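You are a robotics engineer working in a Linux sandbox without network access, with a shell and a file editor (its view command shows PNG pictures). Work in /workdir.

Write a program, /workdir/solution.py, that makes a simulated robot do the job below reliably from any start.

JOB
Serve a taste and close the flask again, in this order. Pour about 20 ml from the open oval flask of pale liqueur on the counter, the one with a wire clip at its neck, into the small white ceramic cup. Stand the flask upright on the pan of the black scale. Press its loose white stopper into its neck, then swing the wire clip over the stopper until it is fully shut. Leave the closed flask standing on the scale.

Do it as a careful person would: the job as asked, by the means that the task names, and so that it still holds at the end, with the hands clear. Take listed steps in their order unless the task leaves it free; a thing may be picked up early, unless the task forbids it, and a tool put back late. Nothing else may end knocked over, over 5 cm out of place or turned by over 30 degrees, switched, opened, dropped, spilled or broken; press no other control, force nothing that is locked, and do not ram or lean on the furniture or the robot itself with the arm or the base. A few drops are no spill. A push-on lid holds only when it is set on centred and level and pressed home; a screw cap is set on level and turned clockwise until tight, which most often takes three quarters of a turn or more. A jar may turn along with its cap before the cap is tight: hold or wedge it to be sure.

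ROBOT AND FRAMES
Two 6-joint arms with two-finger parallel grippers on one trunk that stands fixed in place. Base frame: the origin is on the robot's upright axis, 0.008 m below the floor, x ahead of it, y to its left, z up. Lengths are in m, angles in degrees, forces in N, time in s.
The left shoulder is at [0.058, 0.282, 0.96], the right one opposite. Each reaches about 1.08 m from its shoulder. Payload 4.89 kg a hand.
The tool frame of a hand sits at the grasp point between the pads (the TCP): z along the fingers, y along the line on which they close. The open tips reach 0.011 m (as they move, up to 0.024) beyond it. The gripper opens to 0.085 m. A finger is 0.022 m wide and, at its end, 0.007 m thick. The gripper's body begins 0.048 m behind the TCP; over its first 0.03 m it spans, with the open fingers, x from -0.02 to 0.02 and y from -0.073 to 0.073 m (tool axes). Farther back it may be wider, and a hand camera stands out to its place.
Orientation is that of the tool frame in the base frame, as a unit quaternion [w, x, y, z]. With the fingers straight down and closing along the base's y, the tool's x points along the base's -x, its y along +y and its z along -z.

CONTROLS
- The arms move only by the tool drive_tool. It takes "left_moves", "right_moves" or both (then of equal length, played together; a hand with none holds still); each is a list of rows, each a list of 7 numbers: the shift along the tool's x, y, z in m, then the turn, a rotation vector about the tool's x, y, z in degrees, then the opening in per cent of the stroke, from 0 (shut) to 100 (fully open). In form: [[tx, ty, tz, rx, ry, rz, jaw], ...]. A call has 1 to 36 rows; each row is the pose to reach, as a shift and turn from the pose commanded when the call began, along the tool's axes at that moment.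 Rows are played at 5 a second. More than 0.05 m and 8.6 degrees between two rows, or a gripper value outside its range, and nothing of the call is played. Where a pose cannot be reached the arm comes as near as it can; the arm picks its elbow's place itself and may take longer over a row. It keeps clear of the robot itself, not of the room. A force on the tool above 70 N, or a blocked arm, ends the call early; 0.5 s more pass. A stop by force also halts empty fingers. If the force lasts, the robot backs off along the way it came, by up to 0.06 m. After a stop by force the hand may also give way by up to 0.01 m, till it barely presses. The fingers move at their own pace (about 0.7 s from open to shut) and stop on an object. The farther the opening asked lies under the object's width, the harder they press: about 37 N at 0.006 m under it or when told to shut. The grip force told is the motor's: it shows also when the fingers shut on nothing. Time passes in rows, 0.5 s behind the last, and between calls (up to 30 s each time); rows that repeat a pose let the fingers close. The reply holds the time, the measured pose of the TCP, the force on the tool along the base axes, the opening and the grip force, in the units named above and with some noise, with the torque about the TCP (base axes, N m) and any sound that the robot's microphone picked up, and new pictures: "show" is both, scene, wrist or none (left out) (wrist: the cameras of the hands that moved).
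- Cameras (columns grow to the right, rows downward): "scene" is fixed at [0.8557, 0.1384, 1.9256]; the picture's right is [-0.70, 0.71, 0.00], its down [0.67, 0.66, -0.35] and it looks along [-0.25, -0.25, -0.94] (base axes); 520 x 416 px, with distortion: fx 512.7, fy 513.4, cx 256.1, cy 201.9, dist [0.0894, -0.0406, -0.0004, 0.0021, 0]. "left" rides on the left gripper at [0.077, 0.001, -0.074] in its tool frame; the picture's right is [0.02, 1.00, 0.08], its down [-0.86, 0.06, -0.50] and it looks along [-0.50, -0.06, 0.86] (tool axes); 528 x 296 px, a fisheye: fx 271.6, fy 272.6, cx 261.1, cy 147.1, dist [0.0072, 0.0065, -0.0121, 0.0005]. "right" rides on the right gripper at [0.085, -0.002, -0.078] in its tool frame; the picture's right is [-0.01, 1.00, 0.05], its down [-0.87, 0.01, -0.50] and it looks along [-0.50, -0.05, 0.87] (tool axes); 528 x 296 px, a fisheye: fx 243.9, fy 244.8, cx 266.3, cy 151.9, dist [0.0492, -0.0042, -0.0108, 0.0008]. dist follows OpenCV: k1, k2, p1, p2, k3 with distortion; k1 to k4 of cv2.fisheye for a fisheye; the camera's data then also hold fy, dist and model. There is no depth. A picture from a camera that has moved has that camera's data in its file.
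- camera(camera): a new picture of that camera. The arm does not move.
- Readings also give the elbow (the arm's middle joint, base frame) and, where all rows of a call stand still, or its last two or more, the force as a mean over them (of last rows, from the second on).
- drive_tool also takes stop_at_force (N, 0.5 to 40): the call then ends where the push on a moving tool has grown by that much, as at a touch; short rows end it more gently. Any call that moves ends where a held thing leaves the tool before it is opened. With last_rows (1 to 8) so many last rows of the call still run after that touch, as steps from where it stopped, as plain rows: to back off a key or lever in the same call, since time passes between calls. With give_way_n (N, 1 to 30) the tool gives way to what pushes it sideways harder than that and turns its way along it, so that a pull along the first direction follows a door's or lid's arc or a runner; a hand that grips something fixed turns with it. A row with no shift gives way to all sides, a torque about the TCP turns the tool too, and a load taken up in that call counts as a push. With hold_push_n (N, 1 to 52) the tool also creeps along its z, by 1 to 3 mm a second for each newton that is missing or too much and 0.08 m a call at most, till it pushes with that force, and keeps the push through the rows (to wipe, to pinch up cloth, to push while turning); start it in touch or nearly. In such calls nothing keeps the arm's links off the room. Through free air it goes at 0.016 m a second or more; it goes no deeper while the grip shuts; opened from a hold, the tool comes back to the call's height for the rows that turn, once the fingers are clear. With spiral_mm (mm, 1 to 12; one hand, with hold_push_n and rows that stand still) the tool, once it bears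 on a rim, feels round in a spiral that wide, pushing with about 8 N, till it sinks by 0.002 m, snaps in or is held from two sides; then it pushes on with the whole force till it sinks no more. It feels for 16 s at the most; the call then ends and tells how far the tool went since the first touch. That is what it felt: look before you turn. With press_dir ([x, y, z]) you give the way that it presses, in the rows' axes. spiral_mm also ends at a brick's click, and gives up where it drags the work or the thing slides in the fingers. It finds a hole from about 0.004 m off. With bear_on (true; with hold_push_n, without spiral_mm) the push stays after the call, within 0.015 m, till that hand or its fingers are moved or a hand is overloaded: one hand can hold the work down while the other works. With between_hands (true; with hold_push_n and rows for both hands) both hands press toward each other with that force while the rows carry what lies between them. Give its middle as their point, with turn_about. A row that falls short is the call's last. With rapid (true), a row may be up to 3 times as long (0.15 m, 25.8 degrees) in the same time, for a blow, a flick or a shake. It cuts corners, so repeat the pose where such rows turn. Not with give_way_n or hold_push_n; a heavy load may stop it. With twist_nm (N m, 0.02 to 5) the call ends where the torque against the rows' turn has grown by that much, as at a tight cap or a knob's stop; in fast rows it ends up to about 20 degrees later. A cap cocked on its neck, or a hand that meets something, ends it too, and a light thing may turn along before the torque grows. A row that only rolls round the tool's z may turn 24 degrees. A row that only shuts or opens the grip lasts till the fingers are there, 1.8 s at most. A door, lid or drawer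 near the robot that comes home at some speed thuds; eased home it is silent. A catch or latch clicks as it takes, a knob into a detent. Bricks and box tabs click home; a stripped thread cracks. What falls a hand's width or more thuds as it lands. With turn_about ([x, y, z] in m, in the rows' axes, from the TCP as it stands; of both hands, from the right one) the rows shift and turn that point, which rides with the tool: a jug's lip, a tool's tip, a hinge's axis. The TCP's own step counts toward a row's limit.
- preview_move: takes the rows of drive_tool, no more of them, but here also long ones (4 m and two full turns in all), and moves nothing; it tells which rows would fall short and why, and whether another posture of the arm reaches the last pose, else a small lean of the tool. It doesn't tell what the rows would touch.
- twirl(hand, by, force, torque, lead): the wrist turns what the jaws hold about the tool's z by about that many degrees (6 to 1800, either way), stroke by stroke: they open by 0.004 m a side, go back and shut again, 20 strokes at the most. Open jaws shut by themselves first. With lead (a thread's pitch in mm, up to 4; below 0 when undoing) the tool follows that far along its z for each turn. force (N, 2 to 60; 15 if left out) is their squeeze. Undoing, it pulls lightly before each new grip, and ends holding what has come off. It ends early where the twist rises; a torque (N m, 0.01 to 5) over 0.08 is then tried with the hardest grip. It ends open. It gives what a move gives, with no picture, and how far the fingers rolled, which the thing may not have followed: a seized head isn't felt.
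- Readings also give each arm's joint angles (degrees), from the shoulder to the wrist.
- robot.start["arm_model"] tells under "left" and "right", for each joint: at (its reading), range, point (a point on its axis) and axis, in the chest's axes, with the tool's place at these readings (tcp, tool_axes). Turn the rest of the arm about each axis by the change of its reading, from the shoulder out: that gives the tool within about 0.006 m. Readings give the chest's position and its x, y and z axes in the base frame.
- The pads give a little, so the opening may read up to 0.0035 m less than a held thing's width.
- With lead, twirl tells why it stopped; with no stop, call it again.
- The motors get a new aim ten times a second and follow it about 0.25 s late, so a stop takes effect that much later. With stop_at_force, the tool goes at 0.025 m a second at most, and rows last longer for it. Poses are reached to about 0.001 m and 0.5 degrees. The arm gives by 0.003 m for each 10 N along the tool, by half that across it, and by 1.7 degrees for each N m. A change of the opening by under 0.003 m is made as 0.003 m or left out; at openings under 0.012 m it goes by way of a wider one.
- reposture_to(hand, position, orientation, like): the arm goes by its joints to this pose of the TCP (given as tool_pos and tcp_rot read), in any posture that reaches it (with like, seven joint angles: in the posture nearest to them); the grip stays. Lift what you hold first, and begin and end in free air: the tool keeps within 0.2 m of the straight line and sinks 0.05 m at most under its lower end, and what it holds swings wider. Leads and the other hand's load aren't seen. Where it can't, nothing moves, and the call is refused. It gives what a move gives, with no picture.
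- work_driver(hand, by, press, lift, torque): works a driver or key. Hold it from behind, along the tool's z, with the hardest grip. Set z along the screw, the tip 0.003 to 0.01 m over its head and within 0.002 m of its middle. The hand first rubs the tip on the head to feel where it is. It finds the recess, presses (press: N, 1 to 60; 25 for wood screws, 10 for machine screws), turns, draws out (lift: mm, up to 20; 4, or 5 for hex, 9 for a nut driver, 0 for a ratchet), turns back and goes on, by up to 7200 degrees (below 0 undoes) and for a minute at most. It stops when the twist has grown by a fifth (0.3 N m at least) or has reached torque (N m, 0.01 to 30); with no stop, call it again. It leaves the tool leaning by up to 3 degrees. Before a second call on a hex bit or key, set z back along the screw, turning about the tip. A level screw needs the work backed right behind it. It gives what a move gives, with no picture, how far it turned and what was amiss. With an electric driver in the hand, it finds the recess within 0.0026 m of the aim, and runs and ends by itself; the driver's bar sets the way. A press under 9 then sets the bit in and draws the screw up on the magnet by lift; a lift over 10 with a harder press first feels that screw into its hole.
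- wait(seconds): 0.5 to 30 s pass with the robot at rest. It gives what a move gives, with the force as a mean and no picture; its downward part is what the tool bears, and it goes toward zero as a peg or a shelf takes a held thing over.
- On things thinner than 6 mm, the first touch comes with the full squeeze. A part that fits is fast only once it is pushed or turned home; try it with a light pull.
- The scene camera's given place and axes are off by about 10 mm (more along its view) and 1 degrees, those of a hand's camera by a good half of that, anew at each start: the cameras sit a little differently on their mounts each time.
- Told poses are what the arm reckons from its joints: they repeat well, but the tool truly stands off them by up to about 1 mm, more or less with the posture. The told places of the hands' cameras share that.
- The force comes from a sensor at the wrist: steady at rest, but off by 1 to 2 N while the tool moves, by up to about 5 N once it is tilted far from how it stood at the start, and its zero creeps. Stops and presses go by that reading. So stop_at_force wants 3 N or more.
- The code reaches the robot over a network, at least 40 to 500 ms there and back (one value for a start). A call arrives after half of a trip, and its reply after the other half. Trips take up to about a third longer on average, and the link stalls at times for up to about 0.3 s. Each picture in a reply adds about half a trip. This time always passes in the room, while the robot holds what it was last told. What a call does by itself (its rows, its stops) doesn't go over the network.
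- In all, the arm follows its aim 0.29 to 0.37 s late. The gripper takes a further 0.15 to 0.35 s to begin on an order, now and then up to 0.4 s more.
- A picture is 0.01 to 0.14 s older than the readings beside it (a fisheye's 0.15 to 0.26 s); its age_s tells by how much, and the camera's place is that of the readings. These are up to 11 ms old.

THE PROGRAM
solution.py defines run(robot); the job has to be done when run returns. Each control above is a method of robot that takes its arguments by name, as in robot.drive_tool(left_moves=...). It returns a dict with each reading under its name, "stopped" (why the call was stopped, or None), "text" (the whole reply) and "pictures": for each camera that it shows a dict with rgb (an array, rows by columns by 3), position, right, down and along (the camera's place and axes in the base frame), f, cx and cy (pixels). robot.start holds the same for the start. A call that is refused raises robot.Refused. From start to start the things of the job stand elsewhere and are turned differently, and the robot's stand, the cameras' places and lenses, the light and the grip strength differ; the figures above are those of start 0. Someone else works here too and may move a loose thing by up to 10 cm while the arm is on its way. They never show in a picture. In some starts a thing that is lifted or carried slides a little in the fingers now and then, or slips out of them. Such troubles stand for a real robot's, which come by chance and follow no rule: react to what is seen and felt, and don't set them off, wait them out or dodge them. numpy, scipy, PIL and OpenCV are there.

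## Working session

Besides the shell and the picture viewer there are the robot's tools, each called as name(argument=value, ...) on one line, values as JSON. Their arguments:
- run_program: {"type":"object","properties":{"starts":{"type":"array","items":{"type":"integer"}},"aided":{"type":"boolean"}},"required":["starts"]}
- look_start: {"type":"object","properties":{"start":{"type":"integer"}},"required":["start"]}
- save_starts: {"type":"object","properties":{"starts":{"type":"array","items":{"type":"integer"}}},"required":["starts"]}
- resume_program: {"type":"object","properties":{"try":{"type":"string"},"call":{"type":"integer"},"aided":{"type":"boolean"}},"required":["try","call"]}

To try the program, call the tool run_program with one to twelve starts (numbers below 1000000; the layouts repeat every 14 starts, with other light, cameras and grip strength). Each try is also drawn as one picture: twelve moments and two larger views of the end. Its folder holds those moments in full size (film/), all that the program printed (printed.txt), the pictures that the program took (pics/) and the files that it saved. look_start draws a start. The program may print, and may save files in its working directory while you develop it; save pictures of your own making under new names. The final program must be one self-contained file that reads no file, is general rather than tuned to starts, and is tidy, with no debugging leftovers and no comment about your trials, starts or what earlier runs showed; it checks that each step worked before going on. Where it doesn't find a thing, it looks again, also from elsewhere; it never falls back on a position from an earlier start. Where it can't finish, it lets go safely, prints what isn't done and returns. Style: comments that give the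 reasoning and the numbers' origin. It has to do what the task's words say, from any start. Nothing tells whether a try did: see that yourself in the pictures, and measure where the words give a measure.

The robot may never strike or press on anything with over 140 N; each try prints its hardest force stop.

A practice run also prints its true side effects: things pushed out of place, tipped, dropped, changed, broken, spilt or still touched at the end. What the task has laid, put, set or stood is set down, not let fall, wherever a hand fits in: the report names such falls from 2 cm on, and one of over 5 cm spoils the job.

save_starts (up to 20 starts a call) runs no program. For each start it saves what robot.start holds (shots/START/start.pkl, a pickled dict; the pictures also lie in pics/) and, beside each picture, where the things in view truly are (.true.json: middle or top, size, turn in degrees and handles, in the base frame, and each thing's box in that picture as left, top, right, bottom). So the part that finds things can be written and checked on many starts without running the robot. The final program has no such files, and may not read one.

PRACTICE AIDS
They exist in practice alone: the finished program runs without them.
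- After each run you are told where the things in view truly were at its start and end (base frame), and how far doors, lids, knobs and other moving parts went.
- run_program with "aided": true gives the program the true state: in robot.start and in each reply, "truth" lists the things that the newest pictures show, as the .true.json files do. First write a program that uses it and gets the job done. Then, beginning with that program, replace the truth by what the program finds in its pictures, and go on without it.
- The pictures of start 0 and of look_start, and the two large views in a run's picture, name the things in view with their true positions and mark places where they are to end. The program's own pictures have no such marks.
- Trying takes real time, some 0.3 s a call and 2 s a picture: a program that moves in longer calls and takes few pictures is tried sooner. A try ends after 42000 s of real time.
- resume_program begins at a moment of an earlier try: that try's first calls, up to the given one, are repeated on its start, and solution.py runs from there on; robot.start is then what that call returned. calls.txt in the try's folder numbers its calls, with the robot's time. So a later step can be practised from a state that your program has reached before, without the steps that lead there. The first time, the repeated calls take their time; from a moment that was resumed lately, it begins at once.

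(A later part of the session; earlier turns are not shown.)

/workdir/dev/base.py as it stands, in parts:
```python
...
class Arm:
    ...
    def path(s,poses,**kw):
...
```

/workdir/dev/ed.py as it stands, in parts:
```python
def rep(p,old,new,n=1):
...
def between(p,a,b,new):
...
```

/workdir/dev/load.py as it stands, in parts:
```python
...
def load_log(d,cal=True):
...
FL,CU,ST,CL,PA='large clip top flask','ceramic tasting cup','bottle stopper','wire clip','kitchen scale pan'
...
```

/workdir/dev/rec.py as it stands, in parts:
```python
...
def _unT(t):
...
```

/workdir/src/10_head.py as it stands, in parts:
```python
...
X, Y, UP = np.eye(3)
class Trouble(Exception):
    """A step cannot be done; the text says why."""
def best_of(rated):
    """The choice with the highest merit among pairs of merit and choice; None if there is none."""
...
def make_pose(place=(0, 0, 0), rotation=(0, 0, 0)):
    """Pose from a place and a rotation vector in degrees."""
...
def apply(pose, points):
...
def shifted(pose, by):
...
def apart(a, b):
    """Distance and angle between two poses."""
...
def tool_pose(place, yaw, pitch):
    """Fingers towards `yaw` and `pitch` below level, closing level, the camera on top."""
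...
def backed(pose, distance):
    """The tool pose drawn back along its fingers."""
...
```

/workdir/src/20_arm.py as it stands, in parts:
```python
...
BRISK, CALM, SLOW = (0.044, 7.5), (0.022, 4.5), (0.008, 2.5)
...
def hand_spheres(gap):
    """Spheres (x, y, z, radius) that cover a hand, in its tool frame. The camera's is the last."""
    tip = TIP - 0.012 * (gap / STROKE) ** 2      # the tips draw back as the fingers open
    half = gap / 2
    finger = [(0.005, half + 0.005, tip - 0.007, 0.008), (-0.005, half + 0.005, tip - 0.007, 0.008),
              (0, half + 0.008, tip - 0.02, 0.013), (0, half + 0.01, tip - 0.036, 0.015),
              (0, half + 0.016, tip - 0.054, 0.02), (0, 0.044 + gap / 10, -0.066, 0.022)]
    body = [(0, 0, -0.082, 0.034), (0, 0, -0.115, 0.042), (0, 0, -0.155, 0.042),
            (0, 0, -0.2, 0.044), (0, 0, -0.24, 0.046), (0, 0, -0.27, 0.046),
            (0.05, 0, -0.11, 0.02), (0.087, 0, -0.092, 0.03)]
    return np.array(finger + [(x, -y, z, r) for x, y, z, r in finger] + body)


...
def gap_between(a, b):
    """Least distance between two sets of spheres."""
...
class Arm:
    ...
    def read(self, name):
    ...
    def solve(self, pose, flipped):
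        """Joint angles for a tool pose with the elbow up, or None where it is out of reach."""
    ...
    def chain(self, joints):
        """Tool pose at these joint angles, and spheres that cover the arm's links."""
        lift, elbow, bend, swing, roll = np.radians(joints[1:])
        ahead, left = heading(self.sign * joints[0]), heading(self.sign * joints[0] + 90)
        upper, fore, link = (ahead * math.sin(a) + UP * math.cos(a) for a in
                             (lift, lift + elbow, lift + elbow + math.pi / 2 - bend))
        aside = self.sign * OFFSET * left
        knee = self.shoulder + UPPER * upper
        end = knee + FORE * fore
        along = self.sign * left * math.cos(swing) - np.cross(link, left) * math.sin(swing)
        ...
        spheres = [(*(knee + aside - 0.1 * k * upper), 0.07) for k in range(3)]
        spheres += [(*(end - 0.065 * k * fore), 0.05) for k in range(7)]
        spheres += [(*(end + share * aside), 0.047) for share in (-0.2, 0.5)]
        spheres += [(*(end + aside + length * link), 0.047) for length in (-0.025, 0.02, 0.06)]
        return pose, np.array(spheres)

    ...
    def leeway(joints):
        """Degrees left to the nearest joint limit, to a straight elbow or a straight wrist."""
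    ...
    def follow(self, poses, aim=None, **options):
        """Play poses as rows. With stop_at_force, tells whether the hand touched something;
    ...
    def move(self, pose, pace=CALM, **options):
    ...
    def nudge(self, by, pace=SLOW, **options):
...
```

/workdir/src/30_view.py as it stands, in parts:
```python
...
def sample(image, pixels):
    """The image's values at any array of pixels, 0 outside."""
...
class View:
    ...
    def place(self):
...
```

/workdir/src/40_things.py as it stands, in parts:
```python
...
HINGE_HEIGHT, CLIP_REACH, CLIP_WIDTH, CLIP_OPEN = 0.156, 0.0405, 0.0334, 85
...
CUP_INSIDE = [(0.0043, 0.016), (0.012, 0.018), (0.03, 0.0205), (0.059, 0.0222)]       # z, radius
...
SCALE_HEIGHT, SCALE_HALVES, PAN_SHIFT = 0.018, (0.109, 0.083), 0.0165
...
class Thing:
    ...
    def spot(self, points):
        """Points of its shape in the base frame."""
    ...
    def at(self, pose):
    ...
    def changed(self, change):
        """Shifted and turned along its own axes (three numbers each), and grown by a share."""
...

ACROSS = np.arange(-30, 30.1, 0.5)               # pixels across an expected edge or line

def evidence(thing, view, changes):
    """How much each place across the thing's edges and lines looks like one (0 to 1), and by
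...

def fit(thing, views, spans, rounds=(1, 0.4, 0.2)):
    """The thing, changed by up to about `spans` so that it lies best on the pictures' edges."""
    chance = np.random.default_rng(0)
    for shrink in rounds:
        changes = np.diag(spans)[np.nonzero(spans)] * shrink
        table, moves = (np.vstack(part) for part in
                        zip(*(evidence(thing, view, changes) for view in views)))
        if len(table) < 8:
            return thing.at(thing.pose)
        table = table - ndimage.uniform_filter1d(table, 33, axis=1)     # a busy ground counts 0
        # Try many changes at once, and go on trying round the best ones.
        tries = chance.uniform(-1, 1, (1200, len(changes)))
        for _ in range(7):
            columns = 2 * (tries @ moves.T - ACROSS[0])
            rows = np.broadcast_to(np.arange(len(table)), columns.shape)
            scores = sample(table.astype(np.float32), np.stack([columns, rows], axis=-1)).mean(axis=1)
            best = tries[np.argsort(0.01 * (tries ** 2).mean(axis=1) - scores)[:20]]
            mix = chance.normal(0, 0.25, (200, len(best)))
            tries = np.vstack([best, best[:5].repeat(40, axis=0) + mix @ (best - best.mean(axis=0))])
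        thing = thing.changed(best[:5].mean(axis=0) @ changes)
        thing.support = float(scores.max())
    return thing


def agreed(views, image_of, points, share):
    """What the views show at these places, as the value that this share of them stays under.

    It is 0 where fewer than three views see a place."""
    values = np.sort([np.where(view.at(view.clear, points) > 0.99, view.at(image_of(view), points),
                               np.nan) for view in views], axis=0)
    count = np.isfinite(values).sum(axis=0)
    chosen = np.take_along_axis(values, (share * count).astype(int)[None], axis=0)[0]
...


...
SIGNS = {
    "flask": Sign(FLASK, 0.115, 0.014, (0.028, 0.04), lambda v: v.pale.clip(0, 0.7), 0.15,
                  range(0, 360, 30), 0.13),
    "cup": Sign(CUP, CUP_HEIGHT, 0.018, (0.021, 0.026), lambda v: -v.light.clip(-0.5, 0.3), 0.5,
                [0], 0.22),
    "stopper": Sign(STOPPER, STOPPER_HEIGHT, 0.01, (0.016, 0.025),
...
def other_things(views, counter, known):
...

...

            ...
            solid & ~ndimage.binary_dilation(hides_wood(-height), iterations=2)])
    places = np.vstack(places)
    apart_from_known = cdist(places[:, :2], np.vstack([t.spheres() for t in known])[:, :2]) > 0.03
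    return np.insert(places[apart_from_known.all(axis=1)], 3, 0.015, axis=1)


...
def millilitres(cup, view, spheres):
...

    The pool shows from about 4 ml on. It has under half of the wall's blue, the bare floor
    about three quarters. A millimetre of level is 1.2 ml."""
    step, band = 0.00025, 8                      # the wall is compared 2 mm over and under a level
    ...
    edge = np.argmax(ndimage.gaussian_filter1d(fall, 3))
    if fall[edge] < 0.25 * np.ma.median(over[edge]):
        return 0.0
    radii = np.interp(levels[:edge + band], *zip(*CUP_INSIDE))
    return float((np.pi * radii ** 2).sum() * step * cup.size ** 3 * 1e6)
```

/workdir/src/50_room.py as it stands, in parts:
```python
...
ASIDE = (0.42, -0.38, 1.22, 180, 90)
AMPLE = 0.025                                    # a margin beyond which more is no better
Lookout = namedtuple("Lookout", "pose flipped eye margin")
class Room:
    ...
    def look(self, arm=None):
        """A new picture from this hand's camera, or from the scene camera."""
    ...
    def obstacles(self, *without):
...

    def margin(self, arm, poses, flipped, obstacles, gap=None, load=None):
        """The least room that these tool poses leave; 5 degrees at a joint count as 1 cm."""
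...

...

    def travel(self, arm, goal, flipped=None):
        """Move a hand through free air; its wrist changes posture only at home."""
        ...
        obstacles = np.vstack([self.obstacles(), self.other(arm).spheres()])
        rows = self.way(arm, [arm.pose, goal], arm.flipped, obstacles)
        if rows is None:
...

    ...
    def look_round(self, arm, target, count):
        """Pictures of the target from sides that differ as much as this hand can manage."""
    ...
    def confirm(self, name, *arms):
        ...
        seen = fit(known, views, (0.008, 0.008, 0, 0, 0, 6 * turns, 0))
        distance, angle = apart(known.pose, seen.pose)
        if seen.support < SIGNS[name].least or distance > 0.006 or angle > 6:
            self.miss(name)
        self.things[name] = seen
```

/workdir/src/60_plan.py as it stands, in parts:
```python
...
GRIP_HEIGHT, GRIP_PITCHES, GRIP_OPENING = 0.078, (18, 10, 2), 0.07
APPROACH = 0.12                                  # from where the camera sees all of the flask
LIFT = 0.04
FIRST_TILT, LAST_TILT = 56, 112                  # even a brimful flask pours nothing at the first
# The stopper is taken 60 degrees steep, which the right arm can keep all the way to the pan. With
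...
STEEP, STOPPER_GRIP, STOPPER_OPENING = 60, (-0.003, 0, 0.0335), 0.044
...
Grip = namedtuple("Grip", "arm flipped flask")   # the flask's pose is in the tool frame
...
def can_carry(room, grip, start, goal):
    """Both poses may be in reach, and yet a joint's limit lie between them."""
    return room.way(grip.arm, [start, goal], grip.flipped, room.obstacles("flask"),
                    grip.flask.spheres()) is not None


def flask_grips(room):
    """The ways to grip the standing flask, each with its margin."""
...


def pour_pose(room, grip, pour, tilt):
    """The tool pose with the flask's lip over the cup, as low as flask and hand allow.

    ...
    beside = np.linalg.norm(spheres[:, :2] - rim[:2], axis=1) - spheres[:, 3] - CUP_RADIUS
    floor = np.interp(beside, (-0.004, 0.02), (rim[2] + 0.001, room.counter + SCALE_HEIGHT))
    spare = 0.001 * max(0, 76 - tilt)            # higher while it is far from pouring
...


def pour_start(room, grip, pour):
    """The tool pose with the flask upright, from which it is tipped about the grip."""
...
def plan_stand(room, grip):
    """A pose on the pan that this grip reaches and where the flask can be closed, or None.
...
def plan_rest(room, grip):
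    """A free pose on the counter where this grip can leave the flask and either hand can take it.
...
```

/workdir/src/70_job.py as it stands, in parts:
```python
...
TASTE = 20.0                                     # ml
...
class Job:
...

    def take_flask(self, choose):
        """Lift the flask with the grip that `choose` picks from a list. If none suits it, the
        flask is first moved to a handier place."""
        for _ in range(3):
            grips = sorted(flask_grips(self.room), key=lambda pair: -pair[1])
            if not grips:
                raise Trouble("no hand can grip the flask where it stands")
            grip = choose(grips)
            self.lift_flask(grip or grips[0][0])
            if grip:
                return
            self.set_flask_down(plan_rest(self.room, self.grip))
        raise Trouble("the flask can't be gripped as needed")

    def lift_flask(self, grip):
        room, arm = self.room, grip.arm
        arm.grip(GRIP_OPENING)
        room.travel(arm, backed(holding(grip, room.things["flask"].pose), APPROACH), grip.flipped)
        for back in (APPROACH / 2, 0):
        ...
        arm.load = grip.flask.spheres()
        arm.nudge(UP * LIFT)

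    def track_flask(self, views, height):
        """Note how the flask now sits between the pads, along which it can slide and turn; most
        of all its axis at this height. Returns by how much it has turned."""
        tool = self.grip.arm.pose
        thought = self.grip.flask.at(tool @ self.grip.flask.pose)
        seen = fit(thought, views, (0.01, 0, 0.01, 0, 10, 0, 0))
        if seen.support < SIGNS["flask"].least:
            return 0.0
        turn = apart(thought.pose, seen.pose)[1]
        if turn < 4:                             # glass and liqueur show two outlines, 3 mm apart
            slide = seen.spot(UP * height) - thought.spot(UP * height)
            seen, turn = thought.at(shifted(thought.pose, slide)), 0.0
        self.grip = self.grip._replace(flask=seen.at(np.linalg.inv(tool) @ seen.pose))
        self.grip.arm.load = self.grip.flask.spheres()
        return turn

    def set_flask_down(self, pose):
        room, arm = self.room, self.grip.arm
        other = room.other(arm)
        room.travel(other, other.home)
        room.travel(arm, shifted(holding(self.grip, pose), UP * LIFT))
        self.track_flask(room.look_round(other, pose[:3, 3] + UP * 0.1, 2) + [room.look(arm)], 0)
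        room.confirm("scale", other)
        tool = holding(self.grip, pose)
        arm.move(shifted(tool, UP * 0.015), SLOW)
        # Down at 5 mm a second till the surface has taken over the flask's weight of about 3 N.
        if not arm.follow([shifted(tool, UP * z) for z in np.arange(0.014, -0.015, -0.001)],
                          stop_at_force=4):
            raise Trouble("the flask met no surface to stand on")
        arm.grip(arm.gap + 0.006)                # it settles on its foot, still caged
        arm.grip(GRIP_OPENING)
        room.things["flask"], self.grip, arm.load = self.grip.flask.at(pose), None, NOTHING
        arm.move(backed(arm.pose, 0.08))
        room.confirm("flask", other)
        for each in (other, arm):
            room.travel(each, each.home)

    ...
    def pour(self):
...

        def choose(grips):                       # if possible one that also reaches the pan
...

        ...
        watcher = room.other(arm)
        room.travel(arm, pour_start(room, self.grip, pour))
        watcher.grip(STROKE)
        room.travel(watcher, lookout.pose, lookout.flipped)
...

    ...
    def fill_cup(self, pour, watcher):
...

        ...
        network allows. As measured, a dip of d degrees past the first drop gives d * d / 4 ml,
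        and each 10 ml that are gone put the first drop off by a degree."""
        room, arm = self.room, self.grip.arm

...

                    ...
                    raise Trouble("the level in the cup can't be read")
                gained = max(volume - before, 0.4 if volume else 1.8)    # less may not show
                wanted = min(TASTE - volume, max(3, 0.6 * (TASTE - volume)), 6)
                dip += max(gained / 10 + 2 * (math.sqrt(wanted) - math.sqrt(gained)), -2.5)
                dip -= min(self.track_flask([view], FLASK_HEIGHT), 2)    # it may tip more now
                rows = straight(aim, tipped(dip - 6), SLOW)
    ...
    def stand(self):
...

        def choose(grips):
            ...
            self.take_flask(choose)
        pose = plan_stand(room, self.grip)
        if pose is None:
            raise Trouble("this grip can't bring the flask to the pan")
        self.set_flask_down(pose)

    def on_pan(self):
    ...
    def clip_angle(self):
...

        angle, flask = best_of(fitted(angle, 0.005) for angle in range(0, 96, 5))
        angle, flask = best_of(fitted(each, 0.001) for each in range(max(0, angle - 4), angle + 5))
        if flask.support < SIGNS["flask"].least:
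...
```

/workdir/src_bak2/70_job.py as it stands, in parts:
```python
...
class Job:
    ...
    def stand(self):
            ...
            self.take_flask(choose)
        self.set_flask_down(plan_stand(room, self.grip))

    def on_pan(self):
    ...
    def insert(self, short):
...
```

View /workdir/pics/m.png

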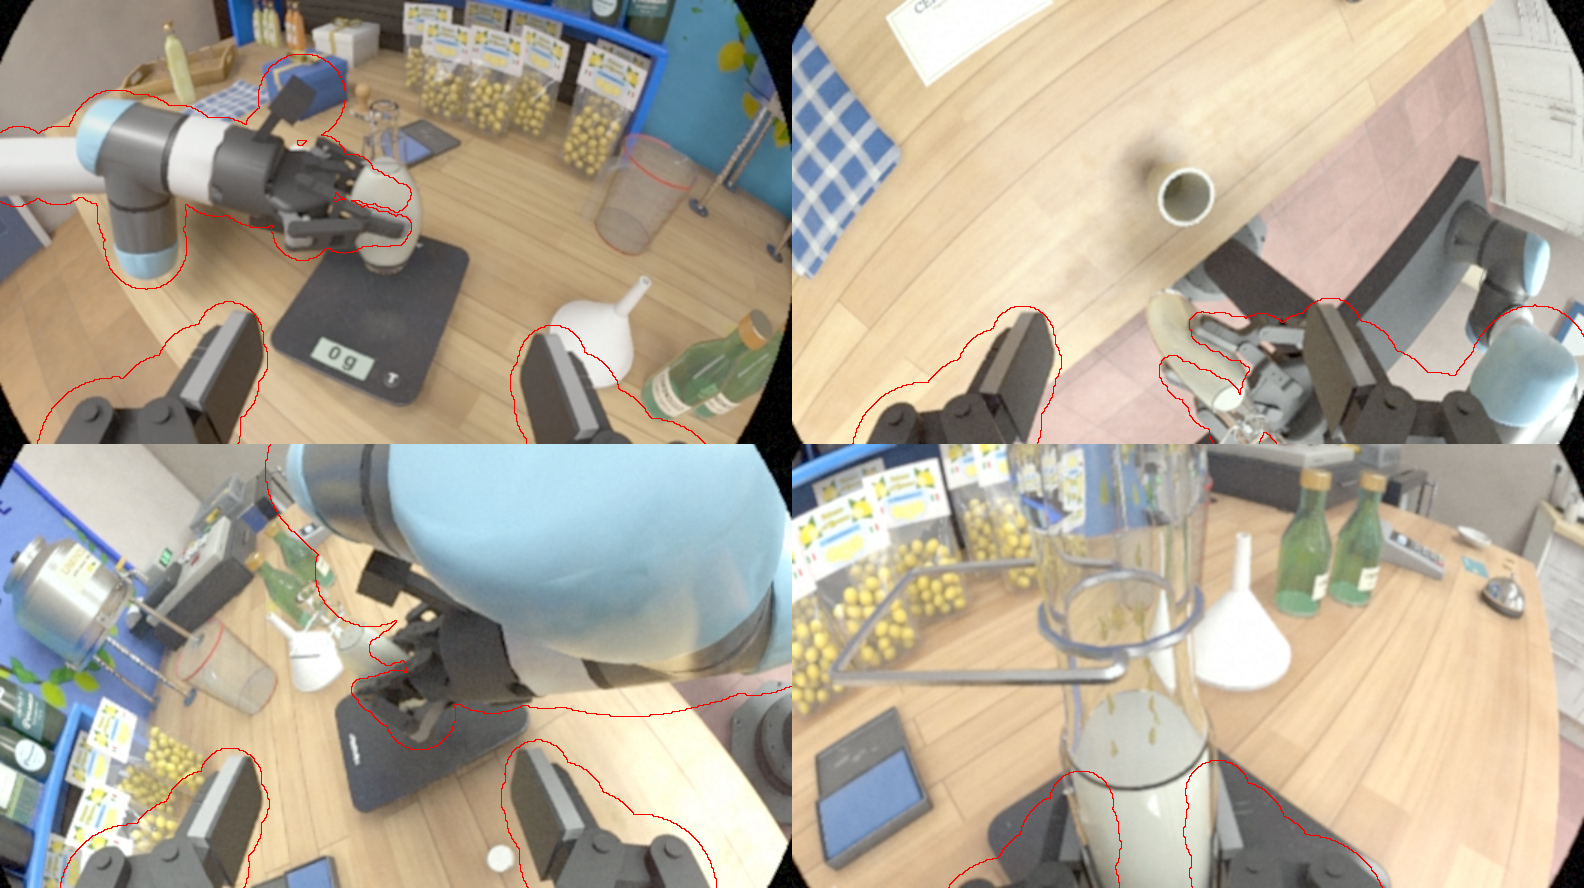

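```bash
cd /workdir && python - <<'E'
import sys; sys.path.insert(0,'dev')
from ed import *
p='src/40_things.py'
between(p,'def fit(','def agreed','''def fit(thing, views, spans, rounds=(1, 0.4, 0.2)):
    """The thing, changed by up to about `spans` so that it lies best on the pictures' edges."""
    chance = np.random.default_rng(0)
    changes = np.diag(spans)[np.nonzero(spans)]
    so_far = np.zeros(len(changes))
    for reach in rounds:
        tables, moves = zip(*(evidence(thing, view, changes) for view in views))
        # A far view has few spots, but may be the only one to tell the distance from a near one.
        weights = np.concatenate([np.full(len(each), (len(each) + 20) ** -0.5) for each in tables])
        if len(weights) < 8:
            return thing.at(thing.pose)
        table, moves = np.vstack(tables).astype(np.float32), np.vstack(moves)
        table -= ndimage.uniform_filter1d(table, 33, axis=1)     # so that a busy ground counts 0
        # Try many changes at once, and go on trying round the best ones.
        tries = chance.uniform(-reach, reach, (1200, len(changes)))
        for _ in range(7):
            columns = 2 * (tries @ moves.T - ACROSS[0])
            rows = np.broadcast_to(np.arange(len(table)), columns.shape)
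            scores = sample(table, np.stack([columns, rows], axis=-1)) @ weights / weights.sum()
            # A change has its price, so that what the pictures can't tell stays as it was.
            order = np.argsort(PRIOR * ((so_far + tries) ** 2).sum(axis=1) - scores)
            best = tries[order[:20]]
            spread = chance.normal(0, 0.25, (200, len(best))) @ (best - best.mean(axis=0))
            tries = np.vstack([best, best[:5].repeat(40, axis=0) + spread])
        so_far += best[:5].mean(axis=0)
        thing = thing.changed(best[:5].mean(axis=0) @ changes)
        thing.support = float(scores[order[0]])
    return thing


''')
rep(p,"ACROSS = np.arange","PRIOR = 0.04\nACROSS = np.arange")
rep(p,'''    places = np.vstack(places)
''','''    # Thin tops such as a funnel's spout don't show, so everything is taken to be 6 cm taller.
    places = np.unique(np.vstack([layer + UP * more for layer in places
                                  for more in (0, 0.03, 0.06)]).round(4), axis=0)
''')
rep(p,'''    The pool shows from about 4 ml on. It has under half of the wall's blue, the bare floor
    about three quarters. A millimetre of level is 1.2 ml."""''','''    The pool is darker than the wall, and shows from 3 ml on. A millimetre of level is 1.2 ml."""''')
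rep(p,'''    if fall[edge] < 0.25 * np.ma.median(over[edge]):
        return 0.0
    radii = np.interp(levels[:edge + band], *zip(*CUP_INSIDE))
    return float((np.pi * radii ** 2).sum() * step * cup.size ** 3 * 1e6)
''','''    radii = np.interp(levels[:edge + band], *zip(*CUP_INSIDE))
    volume = float((np.pi * radii ** 2).sum() * step * cup.size ** 3 * 1e6)
    return volume if volume > 3 and fall[edge] > 0.25 * np.ma.median(over[edge]) else 0.0
''')
p='src/20_arm.py'
rep(p,'''    body = [(0, 0, -0.082, 0.034), (0, 0, -0.115, 0.042), (0, 0, -0.155, 0.042),
            (0, 0, -0.2, 0.044), (0, 0, -0.24, 0.046), (0, 0, -0.27, 0.046),
            (0.05, 0, -0.11, 0.02), (0.087, 0, -0.092, 0.03)]
''','''    body = [(0, 0, z, 0.052) for z in np.linspace(-0.1, -0.27, 6)] + [(0.087, 0, -0.092, 0.03)]
''')
rep(p,"fore), 0.05) for k in range(7)]","fore), 0.056) for k in range(7)]"); rep(p,"0.047) for","0.054) for",2)
p='src/50_room.py'
rep(p,"AMPLE = 0.025 ","AMPLE = 0.03  ")
between(p,'    def margin(','    def travel(','''    def margins(self, arm, poses, flipped, obstacles, gap=None, load=None):
        """The room that each tool pose leaves, up to the first that is out of reach.

        5 degrees at a joint count as 1 cm."""
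        for pose in poses:
            joints = arm.solve(pose, flipped)
            if arm.leeway(joints) <= 0:
                yield -1.0
                return
            spheres = arm.spheres(joints, gap, load)
            own = spheres[:len(spheres) - len(arm.load if load is None else load)]
            # The other things are known only roughly: they bar a place of work, but not a way.
            yield min(AMPLE, 0.002 * arm.leeway(joints), gap_between(spheres, obstacles),
                      (own[:, 2] - own[:, 3]).min() - self.counter,
                      max(0.001, 0.005 + gap_between(spheres, self.clutter)))

    def margin(self, *how):
        return min(self.margins(*how))

    def ways(self, arm, ends, flipped, obstacles, load):
        """Free ways between two tool poses, each as a merit and its rows: direct, over the top,
        and by way of home. A load goes calmly and stays upright."""
        pace, links = (CALM, [straight]) if len(load) else (BRISK, [straight, arm.swing])
        routes = [ends]
        for via, height in itertools.product(([], [arm.home]), (0.12, 0.18, 0.24, 0.31)):
            first, last = (shifted(end, UP * max(0, self.counter + height - end[2, 3]))
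                           for end in ends)
            routes.append([ends[0], first, *via, last, ends[1]])
        for route, link in itertools.product(routes, links):
            rows = [pose for a, b in zip(route, route[1:]) for pose in link(a, b, pace)]
            margins = np.array(list(self.margins(arm, rows, flipped, obstacles, None, load)))
            if margins.min() > 0:                # a row with half the room counts four times
                yield -((AMPLE / margins) ** 2).sum(), rows

''')
rep(p,"rows = self.way(arm, [arm.pose, goal], arm.flipped, obstacles)","rows = best_of(self.ways(arm, [arm.pose, goal], arm.flipped, obstacles, arm.load))")
rep(p,'''        distance, angle = apart(known.pose, seen.pose)
        if seen.support < SIGNS[name].least or distance > 0.006 or angle > 6:
''','''        if seen.support < SIGNS[name].least or apart(known.pose, seen.pose)[0] > 0.008:
''')
p='src/60_plan.py'
rep(p,'''    return room.way(grip.arm, [start, goal], grip.flipped, room.obstacles("flask"),
                    grip.flask.spheres()) is not None
''','''    return any(room.ways(grip.arm, [start, goal], grip.flipped, room.obstacles("flask"),
                         grip.flask.spheres()))
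''')
rep(p,"LIFT = 0.04\n","LIFT = 0.05\nNECK_GRIP = (-0.004, 0, 0.189)                   # steep fingers then end just above the open clip\n")
between(p,'def flask_grips','def pour_pose','''def flask_grips(room, by_neck=False):
    """The ways to grip the standing flask, each with its margin, the roomiest first.

    Held by its neck it can't pour, but it can be reached from any side."""
    flask, grips = room.things["flask"], []
    if by_neck:
        holds = [make_pose(rotation=UP * way) @ tool_pose(np.multiply(NECK_GRIP, flask.size), 0, STEEP)
                 for way in range(0, 360, 45)]
    else:
        holds = [tool_pose(UP * GRIP_HEIGHT * flask.size, way, pitch)
                 for way in (0, 180) for pitch in GRIP_PITCHES]
    for arm, hold, flipped in itertools.product(room.arms, holds, (True, False)):
        poses = [backed(flask.pose @ hold, back) for back in np.linspace(0, APPROACH, 7)]
        margin = room.margin(arm, poses + [shifted(poses[0], UP * 0.08)], flipped,
                             room.obstacles("flask"), GRIP_OPENING)
        if margin > 0.006 and not len(arm.load):
            grips.append((Grip(arm, flipped, flask.at(np.linalg.inv(hold))), margin))
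    return sorted(grips, key=lambda pair: -pair[1])


''')
rep(p,"room.counter + SCALE_HEIGHT))","room.counter + 0.012))")
p='src/70_job.py'
between(p,'    def take_flask','    def lift_flask','''    def take_flask(self, choose):
        """Lift the flask with the grip that `choose` picks from a list. If none suits it, the
        flask is first moved to a handier place."""
        room = self.room
        for _ in range(3):
            grips = flask_grips(room)
            grip = choose(grips)
            if grip:
                return self.lift_flask(grip)
            grips += flask_grips(room, by_neck=True)
            grip = next((grip for grip, _ in grips if plan_rest(room, grip) is not None), None)
            if not grip:
                break
            self.lift_flask(grip)
            self.set_flask_down(plan_rest(room, self.grip))
        raise Trouble("the flask can't be gripped as needed")

''')
between(p,'''        arm.nudge(UP * LIFT)

    def track_flask''','''        room, arm = self.room, self.grip.arm
        other =''','''        arm.nudge(UP * LIFT)
        self.inspect_grip()
        if apart(grip.flask.pose, self.grip.flask.pose)[0] > 0.03:       # the pads are off its flat
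            self.set_flask_down(self.taken[arm].pose)
            raise Trouble("the flask slid too far in the fingers")

    def track_flask(self, views, height):
        """Note how the flask now sits between the pads, along which it can slide and turn; most
        of all its axis at this height. Returns by how much it has turned."""
        tool = self.grip.arm.pose
        thought = self.grip.flask.at(tool @ self.grip.flask.pose)
        spans = (0.008, 0, 0.008, 0, 8, 0, 0)
        guesses = []
        for slide, turn in itertools.product(np.arange(5) * -0.012, (-12, 0, 12)):
            guess = fit(thought.changed([0, 0, slide, 0, turn, 0, 0]), views, spans, rounds=(1,))
            guesses.append((guess.support - 0.04 * bool(slide or turn), guess))
        seen = fit(best_of(guesses), views, spans)
        if seen.support < SIGNS["flask"].least:
            raise Trouble("the flask can't be seen in the fingers")
        turn = apart(thought.pose, seen.pose)[1]
        if turn < 4:                             # glass and liqueur show two outlines, 3 mm apart
            slide = seen.spot(UP * height) - thought.spot(UP * height)
            seen, turn = thought.at(shifted(thought.pose, slide)), 0.0
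        self.grip = self.grip._replace(flask=seen.at(np.linalg.inv(tool) @ seen.pose))
        self.grip.arm.load = self.grip.flask.spheres()
        return turn

    def inspect_grip(self):
        """Look at the upright flask with the other hand, to know where its foot is."""
        room, arm = self.room, self.grip.arm
        middle = apply(arm.pose, self.grip.flask.spot(UP * 0.1))
        self.track_flask(room.look_round(room.other(arm), middle, 2) + [room.look(arm)], 0)

    def set_flask_down(self, pose):
        if pose is None:
            raise Trouble("this grip reaches no place for the flask")
''')
rep(p,'''        self.track_flask(room.look_round(other, pose[:3, 3] + UP * 0.1, 2) + [room.look(arm)], 0)
''','''        self.inspect_grip()
''')
between(p,"        arm.move(shifted(tool, UP * 0.015), SLOW)","        arm.grip(arm.gap + 0.006)",'''        # Down till the surface has taken over the flask's weight of 3 N, at last at 5 mm a second.
        heights = [*np.arange(arm.pose[2, 3] - tool[2, 3], 0.012, -0.003),
                   *np.arange(0.012, -0.015, -0.001)]
        arm.move(shifted(tool, UP * heights[0]), SLOW)
        if not arm.follow([shifted(tool, UP * height) for height in heights], stop_at_force=4):
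            arm.nudge(UP * LIFT)
            raise Trouble("the flask met no surface to stand on")
''')
rep(p,'''        pose = plan_stand(room, self.grip)
        if pose is None:
            raise Trouble("this grip can't bring the flask to the pan")
        self.set_flask_down(pose)
''','''        self.set_flask_down(plan_stand(room, self.grip))
''')
rep(p,'''        room.travel(arm, pour_start(room, self.grip, pour))
''','''        room.travel(watcher, watcher.home)
        room.travel(arm, pour_start(room, self.grip, pour))
''')
rep(p,"and each 10 ml that","and each 20 ml that")
between(p,"                gained = max(volume - before","                dip -= min(self.track_flask",'''                gained = max(volume - before, 0.4 if volume else 1.0)    # less may not show
                wanted = min(TASTE - volume, max(2, 0.4 * (TASTE - volume)), 4)
                dip += gained / 20 + 2 * (math.sqrt(wanted) - math.sqrt(gained))
                dip += 2 * (dip < 74 and volume - before < 0.5)          # here a degree gives little
''')
rep(p,"range(0, 96, 5))","range(0, CLIP_OPEN + 1, 5))")
rep(p,"for each in range(max(0, angle - 4), angle + 5))","for each in range(CLIP_OPEN + 1)\n                               if abs(each - angle) < 5)")
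E
cat > dev/t_fits.py <<'E'
import sys; sys.path.insert(0,'dev')
import load
from load import *
exec(open('dev/rec.py').read())
NM={'flask':FL,'cup':CU,'stopper':ST,'scale':'kitchen scale'}; R={}
for d in sys.argv[1:]:
    views,cams,h,truth,log=load_log(d); V={v.k:v for v in views}
    for who,ks,t,spans,r,sup in pickle.load(open(d+'/fits.pkl','rb')):
        if who not in('confirm','flask_held','plug'): continue
        vs=[V[k] for k in ks]; T=_unT(t); tr=vs[-1].truth.get(NM[T.shape.name])
        if not tr: continue
        for pr in(0.003,0.02,0.05):
            load.PRIOR=pr; F=fit(T,vs,spans); e=np.linalg.norm((F.spot(UP*(0.18 if who=='flask_held' else tr['size'][2]/2))-tr['centre'])[:2])*1000
            R.setdefault((who,T.shape.name,pr),[]).append((e,F.support))
for k,v in sorted(R.items()): v=np.array(v); print(k,len(v),'err mean %.1f max %.1f sup min %.2f mean %.2f'%(v[:,0].mean(),v[:,0].max(),v[:,1].min(),v[:,1].mean()))
E
export OMP_NUM_THREADS=1; python dev/t_fits.py runs/023_*
```

```text
('confirm', 'cup', 0.003) 3 err mean 0.4 max 0.4 sup min 0.58 mean 0.60
('confirm', 'cup', 0.02) 3 err mean 0.4 max 0.4 sup min 0.58 mean 0.60
('confirm', 'cup', 0.05) 3 err mean 0.4 max 0.4 sup min 0.58 mean 0.60
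('confirm', 'flask', 0.003) 26 err mean 2.1 max 17.8 sup min 0.06 mean 0.29
('confirm', 'flask', 0.02) 26 err mean 2.1 max 17.8 sup min 0.06 mean 0.29
('confirm', 'flask', 0.05) 26 err mean 2.0 max 17.3 sup min 0.06 mean 0.29
('confirm', 'scale', 0.003) 4 err mean 1.4 max 1.8 sup min 0.52 mean 0.54
('confirm', 'scale', 0.02) 4 err mean 1.3 max 1.7 sup min 0.52 mean 0.54
('confirm', 'scale', 0.05) 4 err mean 1.2 max 1.6 sup min 0.52 mean 0.54
('confirm', 'stopper', 0.003) 6 err mean 0.6 max 1.1 sup min 0.52 mean 0.60
('confirm', 'stopper', 0.02) 6 err mean 0.6 max 1.1 sup min 0.52 mean 0.60
('confirm', 'stopper', 0.05) 6 err mean 0.6 max 1.1 sup min 0.52 mean 0.60
('flask_held', 'flask', 0.003) 9 err mean 2.0 max 4.6 sup min 0.22 mean 0.31
('flask_held', 'flask', 0.02) 9 err mean 1.7 max 4.4 sup min 0.22 mean 0.30
('flask_held', 'flask', 0.05) 9 err mean 1.6 max 3.7 sup min 0.20 mean 0.29
('plug', 'stopper', 0.003) 3 err mean 0.5 max 1.0 sup min 0.45 mean 0.48
('plug', 'stopper', 0.02) 3 err mean 0.5 max 1.0 sup min 0.45 mean 0.48
('plug', 'stopper', 0.05) 3 err mean 0.5 max 1.0 sup min 0.45 mean 0.48
```

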